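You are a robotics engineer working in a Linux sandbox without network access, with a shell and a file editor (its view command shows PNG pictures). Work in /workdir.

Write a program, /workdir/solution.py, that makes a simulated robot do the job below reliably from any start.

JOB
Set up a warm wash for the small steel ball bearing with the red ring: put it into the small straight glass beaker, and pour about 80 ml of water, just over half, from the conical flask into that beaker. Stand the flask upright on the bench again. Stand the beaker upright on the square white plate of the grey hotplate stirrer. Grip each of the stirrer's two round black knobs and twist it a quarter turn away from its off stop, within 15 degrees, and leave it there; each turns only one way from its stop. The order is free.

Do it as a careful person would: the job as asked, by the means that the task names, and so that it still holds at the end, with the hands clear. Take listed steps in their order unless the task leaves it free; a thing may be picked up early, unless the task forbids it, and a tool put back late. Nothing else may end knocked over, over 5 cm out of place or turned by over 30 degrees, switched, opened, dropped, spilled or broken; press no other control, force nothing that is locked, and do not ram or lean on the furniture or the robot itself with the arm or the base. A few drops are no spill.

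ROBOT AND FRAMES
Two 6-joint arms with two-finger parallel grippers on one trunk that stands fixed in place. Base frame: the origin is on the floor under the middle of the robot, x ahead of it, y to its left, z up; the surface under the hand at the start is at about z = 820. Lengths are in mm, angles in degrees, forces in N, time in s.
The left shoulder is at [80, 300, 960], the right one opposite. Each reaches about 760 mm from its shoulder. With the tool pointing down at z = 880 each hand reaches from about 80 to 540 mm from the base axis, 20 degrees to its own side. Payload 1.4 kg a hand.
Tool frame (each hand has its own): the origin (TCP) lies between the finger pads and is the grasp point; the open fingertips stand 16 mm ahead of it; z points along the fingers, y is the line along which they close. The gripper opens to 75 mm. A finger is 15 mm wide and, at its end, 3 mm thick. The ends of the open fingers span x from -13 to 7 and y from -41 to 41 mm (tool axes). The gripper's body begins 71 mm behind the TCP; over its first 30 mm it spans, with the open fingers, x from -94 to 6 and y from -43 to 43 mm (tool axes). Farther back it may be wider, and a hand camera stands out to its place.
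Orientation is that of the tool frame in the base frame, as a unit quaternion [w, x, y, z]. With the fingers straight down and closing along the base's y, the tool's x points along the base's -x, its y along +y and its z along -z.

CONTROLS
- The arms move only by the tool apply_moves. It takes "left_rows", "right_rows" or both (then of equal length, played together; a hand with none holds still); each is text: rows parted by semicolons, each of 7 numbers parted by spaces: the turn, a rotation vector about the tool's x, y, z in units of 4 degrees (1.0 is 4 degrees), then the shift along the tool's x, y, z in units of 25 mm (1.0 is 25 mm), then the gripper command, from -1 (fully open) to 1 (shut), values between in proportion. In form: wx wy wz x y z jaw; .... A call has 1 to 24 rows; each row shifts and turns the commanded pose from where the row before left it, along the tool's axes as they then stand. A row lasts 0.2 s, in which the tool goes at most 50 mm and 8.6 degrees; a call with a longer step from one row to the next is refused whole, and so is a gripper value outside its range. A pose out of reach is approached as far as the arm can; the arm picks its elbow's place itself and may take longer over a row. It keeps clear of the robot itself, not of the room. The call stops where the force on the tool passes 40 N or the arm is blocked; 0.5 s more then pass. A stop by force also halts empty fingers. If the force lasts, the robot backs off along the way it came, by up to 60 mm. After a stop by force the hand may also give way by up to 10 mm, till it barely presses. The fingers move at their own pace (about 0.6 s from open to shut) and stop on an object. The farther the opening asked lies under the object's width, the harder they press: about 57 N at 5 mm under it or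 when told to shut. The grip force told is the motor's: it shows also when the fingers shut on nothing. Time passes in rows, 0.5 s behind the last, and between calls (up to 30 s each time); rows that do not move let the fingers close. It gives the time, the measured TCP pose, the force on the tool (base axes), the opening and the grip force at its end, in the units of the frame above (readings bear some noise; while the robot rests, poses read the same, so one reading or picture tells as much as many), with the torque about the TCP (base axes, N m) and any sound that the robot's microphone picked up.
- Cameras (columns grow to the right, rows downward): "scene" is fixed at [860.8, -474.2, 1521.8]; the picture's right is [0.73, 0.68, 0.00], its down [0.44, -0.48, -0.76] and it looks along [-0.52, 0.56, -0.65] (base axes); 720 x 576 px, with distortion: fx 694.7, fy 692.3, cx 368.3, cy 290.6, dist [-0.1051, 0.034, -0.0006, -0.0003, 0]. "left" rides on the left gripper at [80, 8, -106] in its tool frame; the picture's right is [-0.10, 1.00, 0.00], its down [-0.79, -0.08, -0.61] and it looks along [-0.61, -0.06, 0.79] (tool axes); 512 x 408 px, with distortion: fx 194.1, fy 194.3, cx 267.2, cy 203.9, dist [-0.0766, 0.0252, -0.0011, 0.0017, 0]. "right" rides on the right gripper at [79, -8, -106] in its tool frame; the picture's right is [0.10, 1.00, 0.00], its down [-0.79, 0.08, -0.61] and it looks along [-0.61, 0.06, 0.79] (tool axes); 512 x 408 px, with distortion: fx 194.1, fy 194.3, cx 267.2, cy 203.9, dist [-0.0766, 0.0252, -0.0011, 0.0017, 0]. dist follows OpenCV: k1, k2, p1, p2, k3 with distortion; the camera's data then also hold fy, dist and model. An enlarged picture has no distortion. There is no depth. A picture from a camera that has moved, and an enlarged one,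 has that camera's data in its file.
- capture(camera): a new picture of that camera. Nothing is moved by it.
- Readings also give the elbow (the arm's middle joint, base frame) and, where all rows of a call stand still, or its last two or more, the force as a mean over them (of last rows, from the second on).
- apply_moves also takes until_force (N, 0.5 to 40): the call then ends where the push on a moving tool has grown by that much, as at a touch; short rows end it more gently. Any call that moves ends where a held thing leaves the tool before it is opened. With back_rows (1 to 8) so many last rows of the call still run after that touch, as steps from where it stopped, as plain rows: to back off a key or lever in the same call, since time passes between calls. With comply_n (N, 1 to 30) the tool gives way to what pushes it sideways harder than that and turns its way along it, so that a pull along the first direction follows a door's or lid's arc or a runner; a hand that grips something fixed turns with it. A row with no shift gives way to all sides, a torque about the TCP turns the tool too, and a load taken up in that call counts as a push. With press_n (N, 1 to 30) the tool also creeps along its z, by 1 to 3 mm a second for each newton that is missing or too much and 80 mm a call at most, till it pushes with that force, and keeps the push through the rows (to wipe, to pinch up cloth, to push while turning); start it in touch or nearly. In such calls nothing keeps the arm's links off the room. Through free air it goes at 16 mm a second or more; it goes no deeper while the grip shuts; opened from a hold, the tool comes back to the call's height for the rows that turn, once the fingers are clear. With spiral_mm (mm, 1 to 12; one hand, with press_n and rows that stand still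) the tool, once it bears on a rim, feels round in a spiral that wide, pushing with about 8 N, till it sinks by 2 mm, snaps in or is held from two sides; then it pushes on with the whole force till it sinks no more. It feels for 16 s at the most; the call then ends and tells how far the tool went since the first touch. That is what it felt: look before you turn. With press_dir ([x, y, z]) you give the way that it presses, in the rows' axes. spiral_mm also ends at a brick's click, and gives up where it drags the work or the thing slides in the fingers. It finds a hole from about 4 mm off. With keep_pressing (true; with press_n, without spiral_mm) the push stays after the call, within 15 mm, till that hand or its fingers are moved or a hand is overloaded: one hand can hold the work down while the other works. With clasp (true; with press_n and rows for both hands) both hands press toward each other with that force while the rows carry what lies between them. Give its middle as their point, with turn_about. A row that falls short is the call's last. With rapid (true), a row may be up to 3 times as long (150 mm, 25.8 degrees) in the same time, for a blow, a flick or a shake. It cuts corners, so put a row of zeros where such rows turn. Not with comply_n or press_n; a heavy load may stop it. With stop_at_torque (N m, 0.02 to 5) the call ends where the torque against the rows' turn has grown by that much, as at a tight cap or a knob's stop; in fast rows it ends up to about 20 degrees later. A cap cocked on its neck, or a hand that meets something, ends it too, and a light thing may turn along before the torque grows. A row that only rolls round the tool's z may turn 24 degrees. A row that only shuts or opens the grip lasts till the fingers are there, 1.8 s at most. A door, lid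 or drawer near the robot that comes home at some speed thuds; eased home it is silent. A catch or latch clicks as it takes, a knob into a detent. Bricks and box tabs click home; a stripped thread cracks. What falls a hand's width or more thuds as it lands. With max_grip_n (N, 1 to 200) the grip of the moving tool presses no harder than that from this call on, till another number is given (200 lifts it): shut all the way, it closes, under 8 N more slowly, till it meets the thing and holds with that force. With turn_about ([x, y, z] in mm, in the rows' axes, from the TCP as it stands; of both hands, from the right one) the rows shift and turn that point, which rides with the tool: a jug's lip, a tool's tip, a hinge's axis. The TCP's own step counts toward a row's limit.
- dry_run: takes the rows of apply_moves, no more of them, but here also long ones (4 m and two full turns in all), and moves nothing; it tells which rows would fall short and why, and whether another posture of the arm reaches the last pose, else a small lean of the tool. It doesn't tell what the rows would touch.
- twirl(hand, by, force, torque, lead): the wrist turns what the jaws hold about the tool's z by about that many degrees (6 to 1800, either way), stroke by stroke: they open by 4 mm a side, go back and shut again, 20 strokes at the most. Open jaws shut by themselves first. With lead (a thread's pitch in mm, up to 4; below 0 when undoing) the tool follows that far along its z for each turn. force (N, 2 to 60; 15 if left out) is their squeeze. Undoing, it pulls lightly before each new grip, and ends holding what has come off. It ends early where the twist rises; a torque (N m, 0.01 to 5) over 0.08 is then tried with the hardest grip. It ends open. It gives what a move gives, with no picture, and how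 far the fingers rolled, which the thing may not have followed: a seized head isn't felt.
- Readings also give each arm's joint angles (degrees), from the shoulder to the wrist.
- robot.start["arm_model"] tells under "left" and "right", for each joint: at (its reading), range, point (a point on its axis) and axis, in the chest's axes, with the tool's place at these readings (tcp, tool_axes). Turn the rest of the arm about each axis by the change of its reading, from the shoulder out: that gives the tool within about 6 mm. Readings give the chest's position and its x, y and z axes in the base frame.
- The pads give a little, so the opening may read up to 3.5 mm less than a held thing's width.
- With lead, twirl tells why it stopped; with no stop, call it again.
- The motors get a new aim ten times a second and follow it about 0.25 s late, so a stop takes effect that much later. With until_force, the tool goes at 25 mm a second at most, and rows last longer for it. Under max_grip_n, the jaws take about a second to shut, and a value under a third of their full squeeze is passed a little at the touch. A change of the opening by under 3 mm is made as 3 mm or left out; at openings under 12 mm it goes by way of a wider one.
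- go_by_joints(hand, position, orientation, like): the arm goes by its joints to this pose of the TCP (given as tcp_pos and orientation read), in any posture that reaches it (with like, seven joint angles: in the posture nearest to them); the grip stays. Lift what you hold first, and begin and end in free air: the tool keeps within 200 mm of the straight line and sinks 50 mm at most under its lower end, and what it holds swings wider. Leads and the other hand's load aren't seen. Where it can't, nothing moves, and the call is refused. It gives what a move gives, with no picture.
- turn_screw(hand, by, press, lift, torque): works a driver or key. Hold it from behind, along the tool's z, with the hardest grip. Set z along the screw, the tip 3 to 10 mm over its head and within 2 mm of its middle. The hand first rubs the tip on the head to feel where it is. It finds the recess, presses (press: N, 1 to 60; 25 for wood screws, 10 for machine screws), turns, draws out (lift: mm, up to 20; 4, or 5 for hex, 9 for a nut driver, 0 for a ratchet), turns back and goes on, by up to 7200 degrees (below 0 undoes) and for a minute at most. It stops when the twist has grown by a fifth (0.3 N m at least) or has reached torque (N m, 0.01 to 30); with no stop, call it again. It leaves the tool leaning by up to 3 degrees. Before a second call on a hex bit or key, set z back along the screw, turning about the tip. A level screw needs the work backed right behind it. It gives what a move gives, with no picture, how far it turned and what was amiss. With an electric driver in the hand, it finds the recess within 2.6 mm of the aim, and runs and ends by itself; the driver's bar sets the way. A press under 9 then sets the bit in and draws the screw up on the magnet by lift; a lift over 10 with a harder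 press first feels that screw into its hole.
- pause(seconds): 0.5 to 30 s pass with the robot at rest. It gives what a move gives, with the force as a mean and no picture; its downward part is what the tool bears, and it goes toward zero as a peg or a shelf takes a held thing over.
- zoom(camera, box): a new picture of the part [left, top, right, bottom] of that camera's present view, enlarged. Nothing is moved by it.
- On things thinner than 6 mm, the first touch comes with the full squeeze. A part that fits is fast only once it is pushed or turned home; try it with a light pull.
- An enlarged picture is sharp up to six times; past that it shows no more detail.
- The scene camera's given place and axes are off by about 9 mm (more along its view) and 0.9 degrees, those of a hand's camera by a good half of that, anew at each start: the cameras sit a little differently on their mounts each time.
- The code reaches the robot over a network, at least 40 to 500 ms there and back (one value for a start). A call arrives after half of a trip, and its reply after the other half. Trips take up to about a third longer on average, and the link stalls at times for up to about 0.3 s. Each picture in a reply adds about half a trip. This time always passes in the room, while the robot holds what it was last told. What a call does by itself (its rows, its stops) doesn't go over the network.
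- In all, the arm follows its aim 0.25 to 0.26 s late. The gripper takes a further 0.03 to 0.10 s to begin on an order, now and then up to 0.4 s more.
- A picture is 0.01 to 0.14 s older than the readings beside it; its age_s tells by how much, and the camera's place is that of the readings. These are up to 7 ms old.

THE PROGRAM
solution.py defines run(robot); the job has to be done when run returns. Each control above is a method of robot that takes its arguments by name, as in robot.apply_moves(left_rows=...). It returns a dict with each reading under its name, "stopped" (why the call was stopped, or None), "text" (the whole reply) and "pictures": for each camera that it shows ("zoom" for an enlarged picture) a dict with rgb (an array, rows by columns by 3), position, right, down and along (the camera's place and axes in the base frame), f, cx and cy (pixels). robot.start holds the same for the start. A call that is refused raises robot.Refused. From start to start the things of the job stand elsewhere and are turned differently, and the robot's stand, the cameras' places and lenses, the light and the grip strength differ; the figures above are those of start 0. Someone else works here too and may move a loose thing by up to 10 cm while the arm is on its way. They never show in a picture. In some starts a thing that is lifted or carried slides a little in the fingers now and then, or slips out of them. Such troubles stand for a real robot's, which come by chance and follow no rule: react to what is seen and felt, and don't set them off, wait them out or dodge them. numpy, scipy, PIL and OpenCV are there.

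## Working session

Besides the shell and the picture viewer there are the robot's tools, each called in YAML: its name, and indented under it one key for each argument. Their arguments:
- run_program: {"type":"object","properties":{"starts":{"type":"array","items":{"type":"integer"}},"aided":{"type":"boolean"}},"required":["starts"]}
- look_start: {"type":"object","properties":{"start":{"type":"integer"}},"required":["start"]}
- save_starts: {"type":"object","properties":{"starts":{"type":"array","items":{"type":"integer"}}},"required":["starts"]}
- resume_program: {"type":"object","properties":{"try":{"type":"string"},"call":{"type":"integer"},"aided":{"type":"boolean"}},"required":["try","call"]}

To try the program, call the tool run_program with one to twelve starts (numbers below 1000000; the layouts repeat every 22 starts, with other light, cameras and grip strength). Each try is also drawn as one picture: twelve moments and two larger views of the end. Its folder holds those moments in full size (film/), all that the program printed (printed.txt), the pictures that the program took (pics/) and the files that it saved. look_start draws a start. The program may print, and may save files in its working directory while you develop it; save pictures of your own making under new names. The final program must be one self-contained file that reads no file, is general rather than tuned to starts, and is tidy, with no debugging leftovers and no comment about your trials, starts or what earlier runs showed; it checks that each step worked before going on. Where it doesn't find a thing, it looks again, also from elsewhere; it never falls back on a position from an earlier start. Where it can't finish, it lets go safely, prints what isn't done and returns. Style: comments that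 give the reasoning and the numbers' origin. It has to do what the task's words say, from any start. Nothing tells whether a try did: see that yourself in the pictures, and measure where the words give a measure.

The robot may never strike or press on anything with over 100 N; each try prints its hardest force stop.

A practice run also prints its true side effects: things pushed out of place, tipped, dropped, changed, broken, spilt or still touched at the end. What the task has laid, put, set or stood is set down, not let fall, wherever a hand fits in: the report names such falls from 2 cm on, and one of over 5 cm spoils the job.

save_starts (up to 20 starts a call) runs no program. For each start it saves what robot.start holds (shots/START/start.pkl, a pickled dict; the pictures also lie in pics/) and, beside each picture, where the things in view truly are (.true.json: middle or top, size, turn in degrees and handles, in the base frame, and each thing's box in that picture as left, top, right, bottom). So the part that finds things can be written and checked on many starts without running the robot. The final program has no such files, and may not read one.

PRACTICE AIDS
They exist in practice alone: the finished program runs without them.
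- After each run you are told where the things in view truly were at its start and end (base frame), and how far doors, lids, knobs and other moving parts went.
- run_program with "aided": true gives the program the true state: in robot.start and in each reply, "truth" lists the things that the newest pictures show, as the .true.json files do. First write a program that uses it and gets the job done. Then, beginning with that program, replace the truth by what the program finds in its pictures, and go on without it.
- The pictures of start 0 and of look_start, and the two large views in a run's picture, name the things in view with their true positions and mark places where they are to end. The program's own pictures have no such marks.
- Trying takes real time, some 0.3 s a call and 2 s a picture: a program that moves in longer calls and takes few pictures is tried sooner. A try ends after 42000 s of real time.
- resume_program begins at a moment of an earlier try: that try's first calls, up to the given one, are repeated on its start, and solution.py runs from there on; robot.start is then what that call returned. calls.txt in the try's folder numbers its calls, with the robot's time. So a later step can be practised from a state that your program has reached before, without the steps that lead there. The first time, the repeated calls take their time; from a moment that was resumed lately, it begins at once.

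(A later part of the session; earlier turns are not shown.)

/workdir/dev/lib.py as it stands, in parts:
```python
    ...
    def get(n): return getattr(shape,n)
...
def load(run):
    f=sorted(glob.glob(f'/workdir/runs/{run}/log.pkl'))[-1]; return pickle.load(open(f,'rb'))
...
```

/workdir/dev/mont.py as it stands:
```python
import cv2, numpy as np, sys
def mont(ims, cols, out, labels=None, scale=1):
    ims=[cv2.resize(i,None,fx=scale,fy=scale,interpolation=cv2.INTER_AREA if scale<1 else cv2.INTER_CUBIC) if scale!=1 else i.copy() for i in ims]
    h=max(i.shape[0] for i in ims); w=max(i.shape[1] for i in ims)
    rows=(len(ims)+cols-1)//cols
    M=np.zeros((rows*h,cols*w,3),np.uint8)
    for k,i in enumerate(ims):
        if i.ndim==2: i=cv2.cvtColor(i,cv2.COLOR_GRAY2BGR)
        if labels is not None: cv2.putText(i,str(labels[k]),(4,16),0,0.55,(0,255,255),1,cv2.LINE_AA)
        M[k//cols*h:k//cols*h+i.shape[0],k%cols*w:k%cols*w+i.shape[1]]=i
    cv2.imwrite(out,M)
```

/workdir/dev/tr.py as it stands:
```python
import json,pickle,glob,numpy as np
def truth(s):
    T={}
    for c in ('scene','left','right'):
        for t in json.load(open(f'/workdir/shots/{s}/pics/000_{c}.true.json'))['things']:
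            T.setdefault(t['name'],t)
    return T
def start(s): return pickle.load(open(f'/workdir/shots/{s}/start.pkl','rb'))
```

View /workdir/runs/018_start7711/film.png

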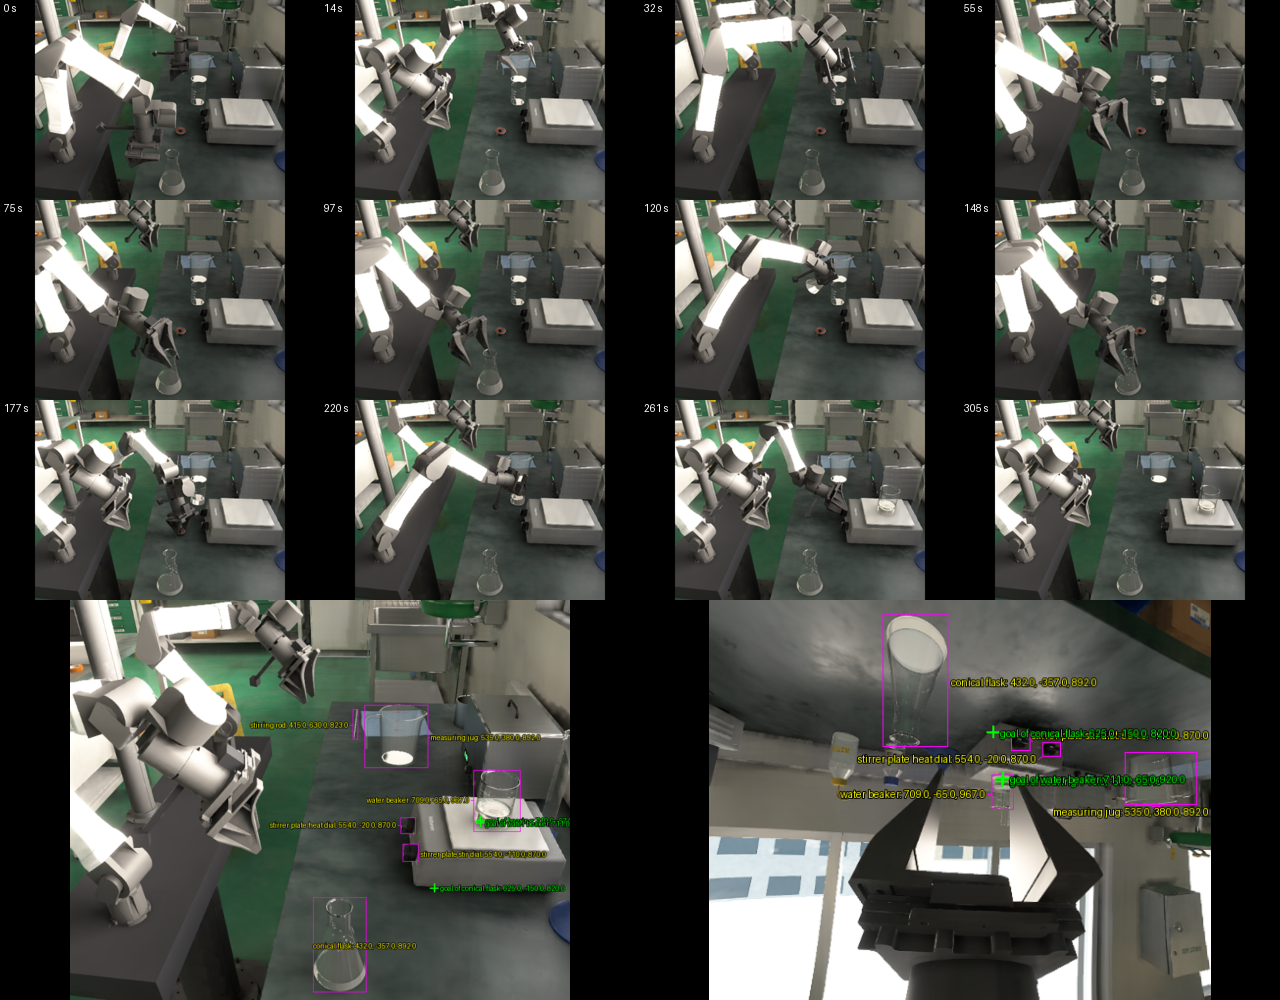

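```bash
cd /workdir/dev && python3 - <<'E'
from lib import *
B={1100:((709,-61),(487,34)),2202:((711,-13),(369,182)),3304:((701,33),(517,208)),4406:((756,182),(401,267)),5508:((708,-59),(435,140)),6609:((698,-19),(482,172)),7711:((709,-65),(533,139)),8813:((711,-111),(599,56)),9914:((741,-70),(542,146)),11017:((741,-24),(483,177)),12119:((707,-64),(445,258)),13221:((708,-59),(411,118))}
ims=[];lab=[];ims2=[]
for s,(b,b0) in B.items():
    hit=None
    for f in sorted(glob.glob(f'../runs/018_start{s}/pics/*_zoom.json')):
        j=json.load(open(f)); j=j.get('camera',j) if isinstance(j.get('camera'),dict) else j
        R=np.array([j['right'],j['down'],j['along']]); q=R@(np.r_[b,965]-j['position']); im=None
        u,v=j['cx']+j['f']*q[0]/q[2],j['cy']+j['f']*q[1]/q[2]
        if j['position'][2]>1230 and abs(u-360)<200 and abs(v-288)<160 and j['f']/q[2]>2: hit=f
    if hit: im=cv2.imread(hit[:-4]+'png'); ims.append(cv2.resize(im,(375,300),interpolation=cv2.INTER_AREA)); lab.append(f'{s} {os.path.basename(hit)[:3]}')
    f=sorted(glob.glob(f'../runs/018_start{s}/pics/*_scene.json'))[-1]; j=json.load(open(f)); im=cv2.imread(sorted(glob.glob(f'../runs/018_start{s}/film/*.png'))[-1])
    R=np.array([j['right'],j['down'],j['along']]); q=R@(np.r_[b0,820]-j['position']); u,v=j['cx']+j['f']*q[0]/q[2],j['cy']+j['f']*q[1]/q[2]
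    ims2.append(cv2.resize(cv2.getRectSubPix(im,(200,160),(u*im.shape[1]/720,v*im.shape[1]/720)),(375,300),interpolation=cv2.INTER_CUBIC))
mont(ims,4,'out/a.png',lab); mont(ims2,4,'out/b.png',[str(s) for s in B])
E
```

```text
(no output)
```

View /workdir/dev/out/a.png

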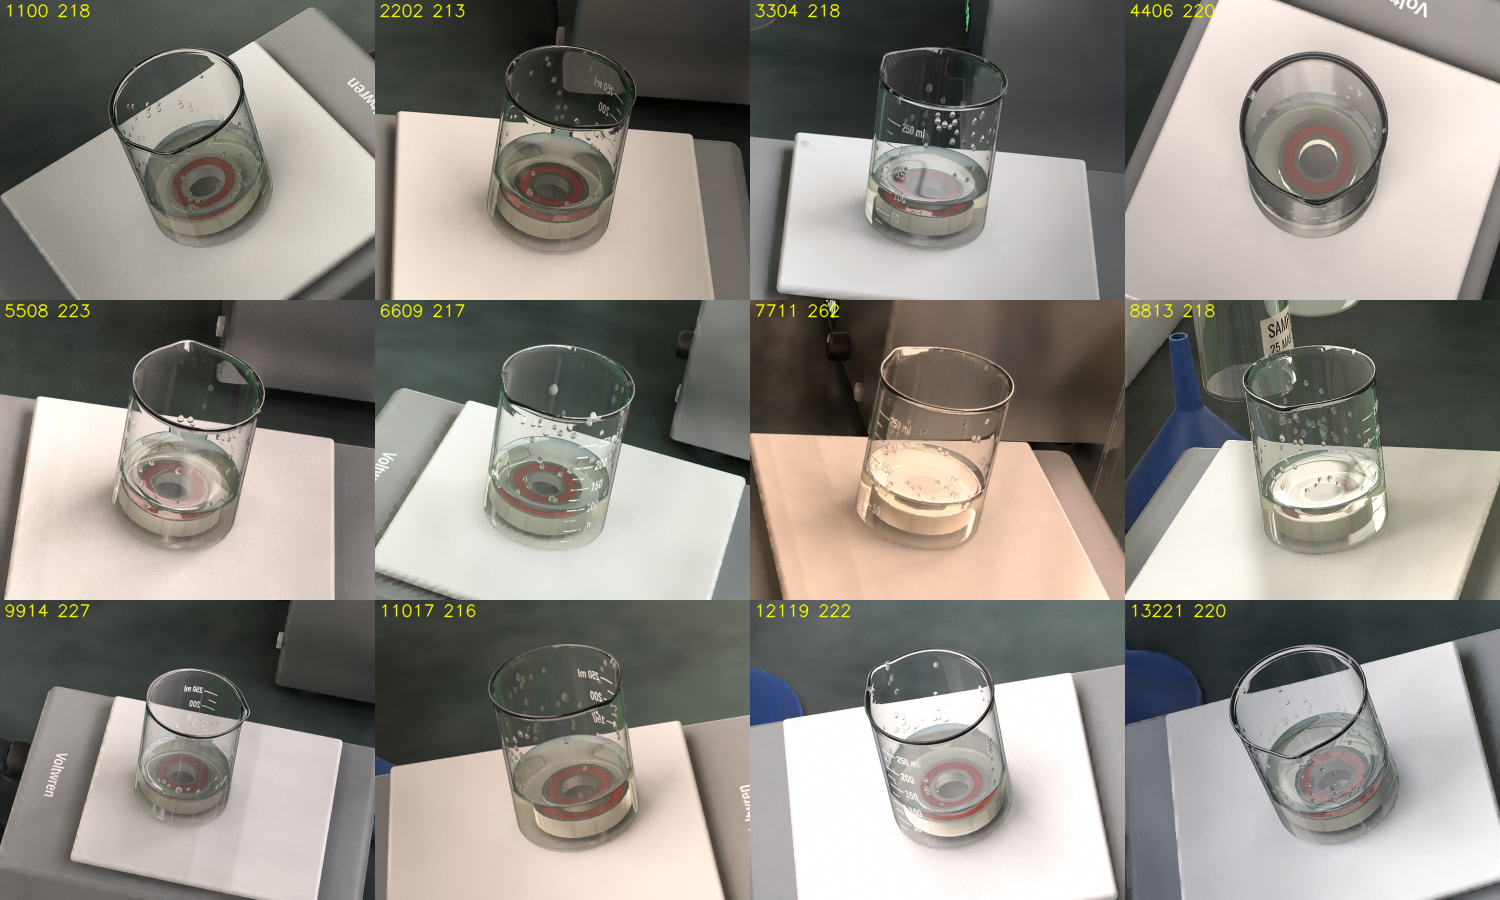

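View /workdir/dev/out/b.png

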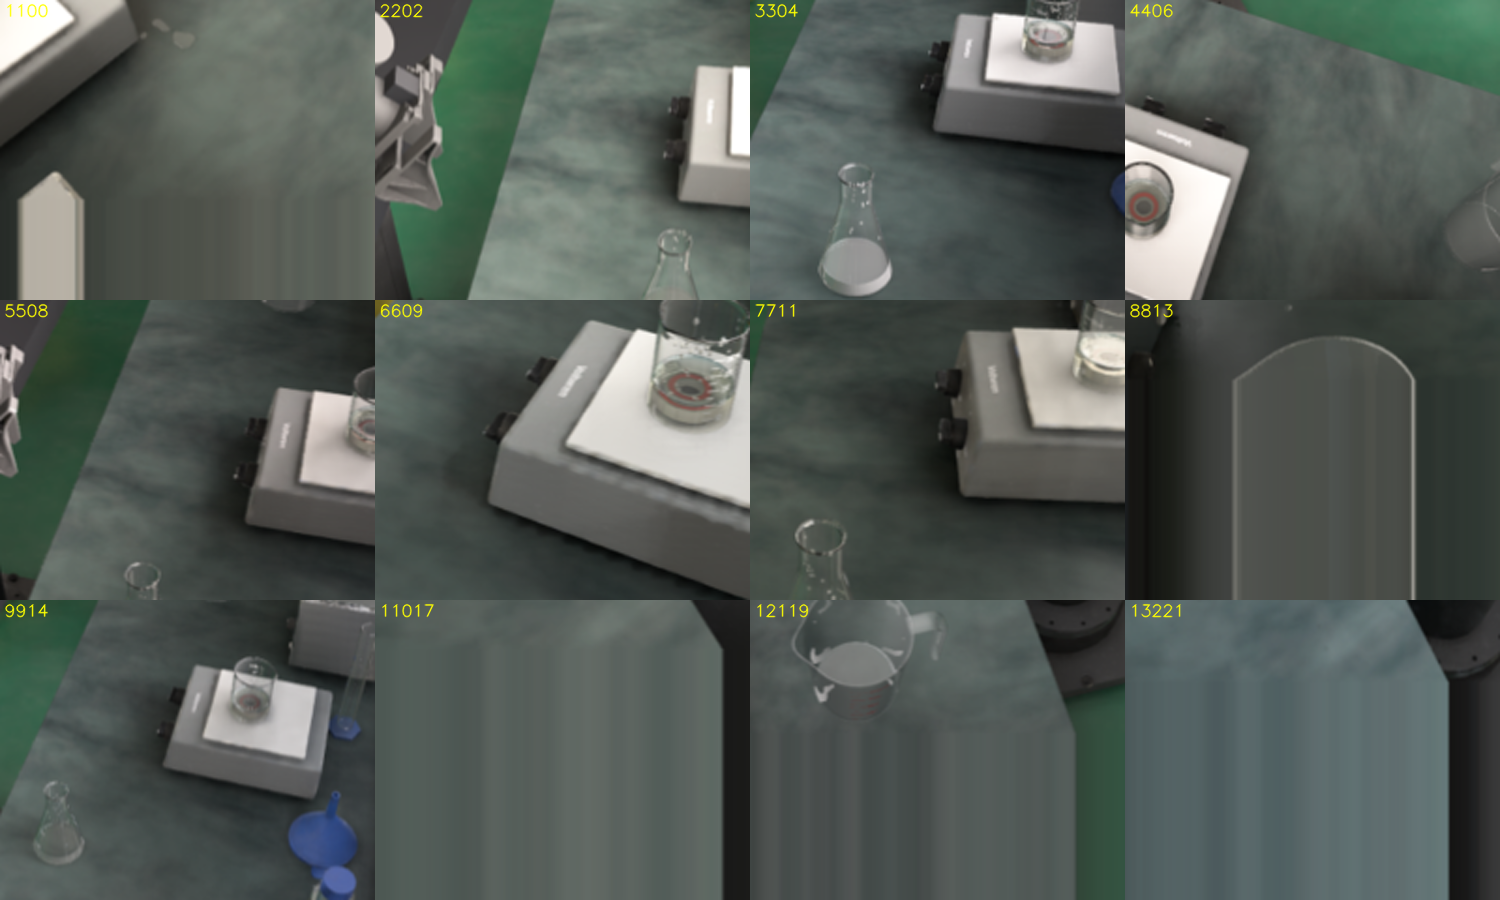

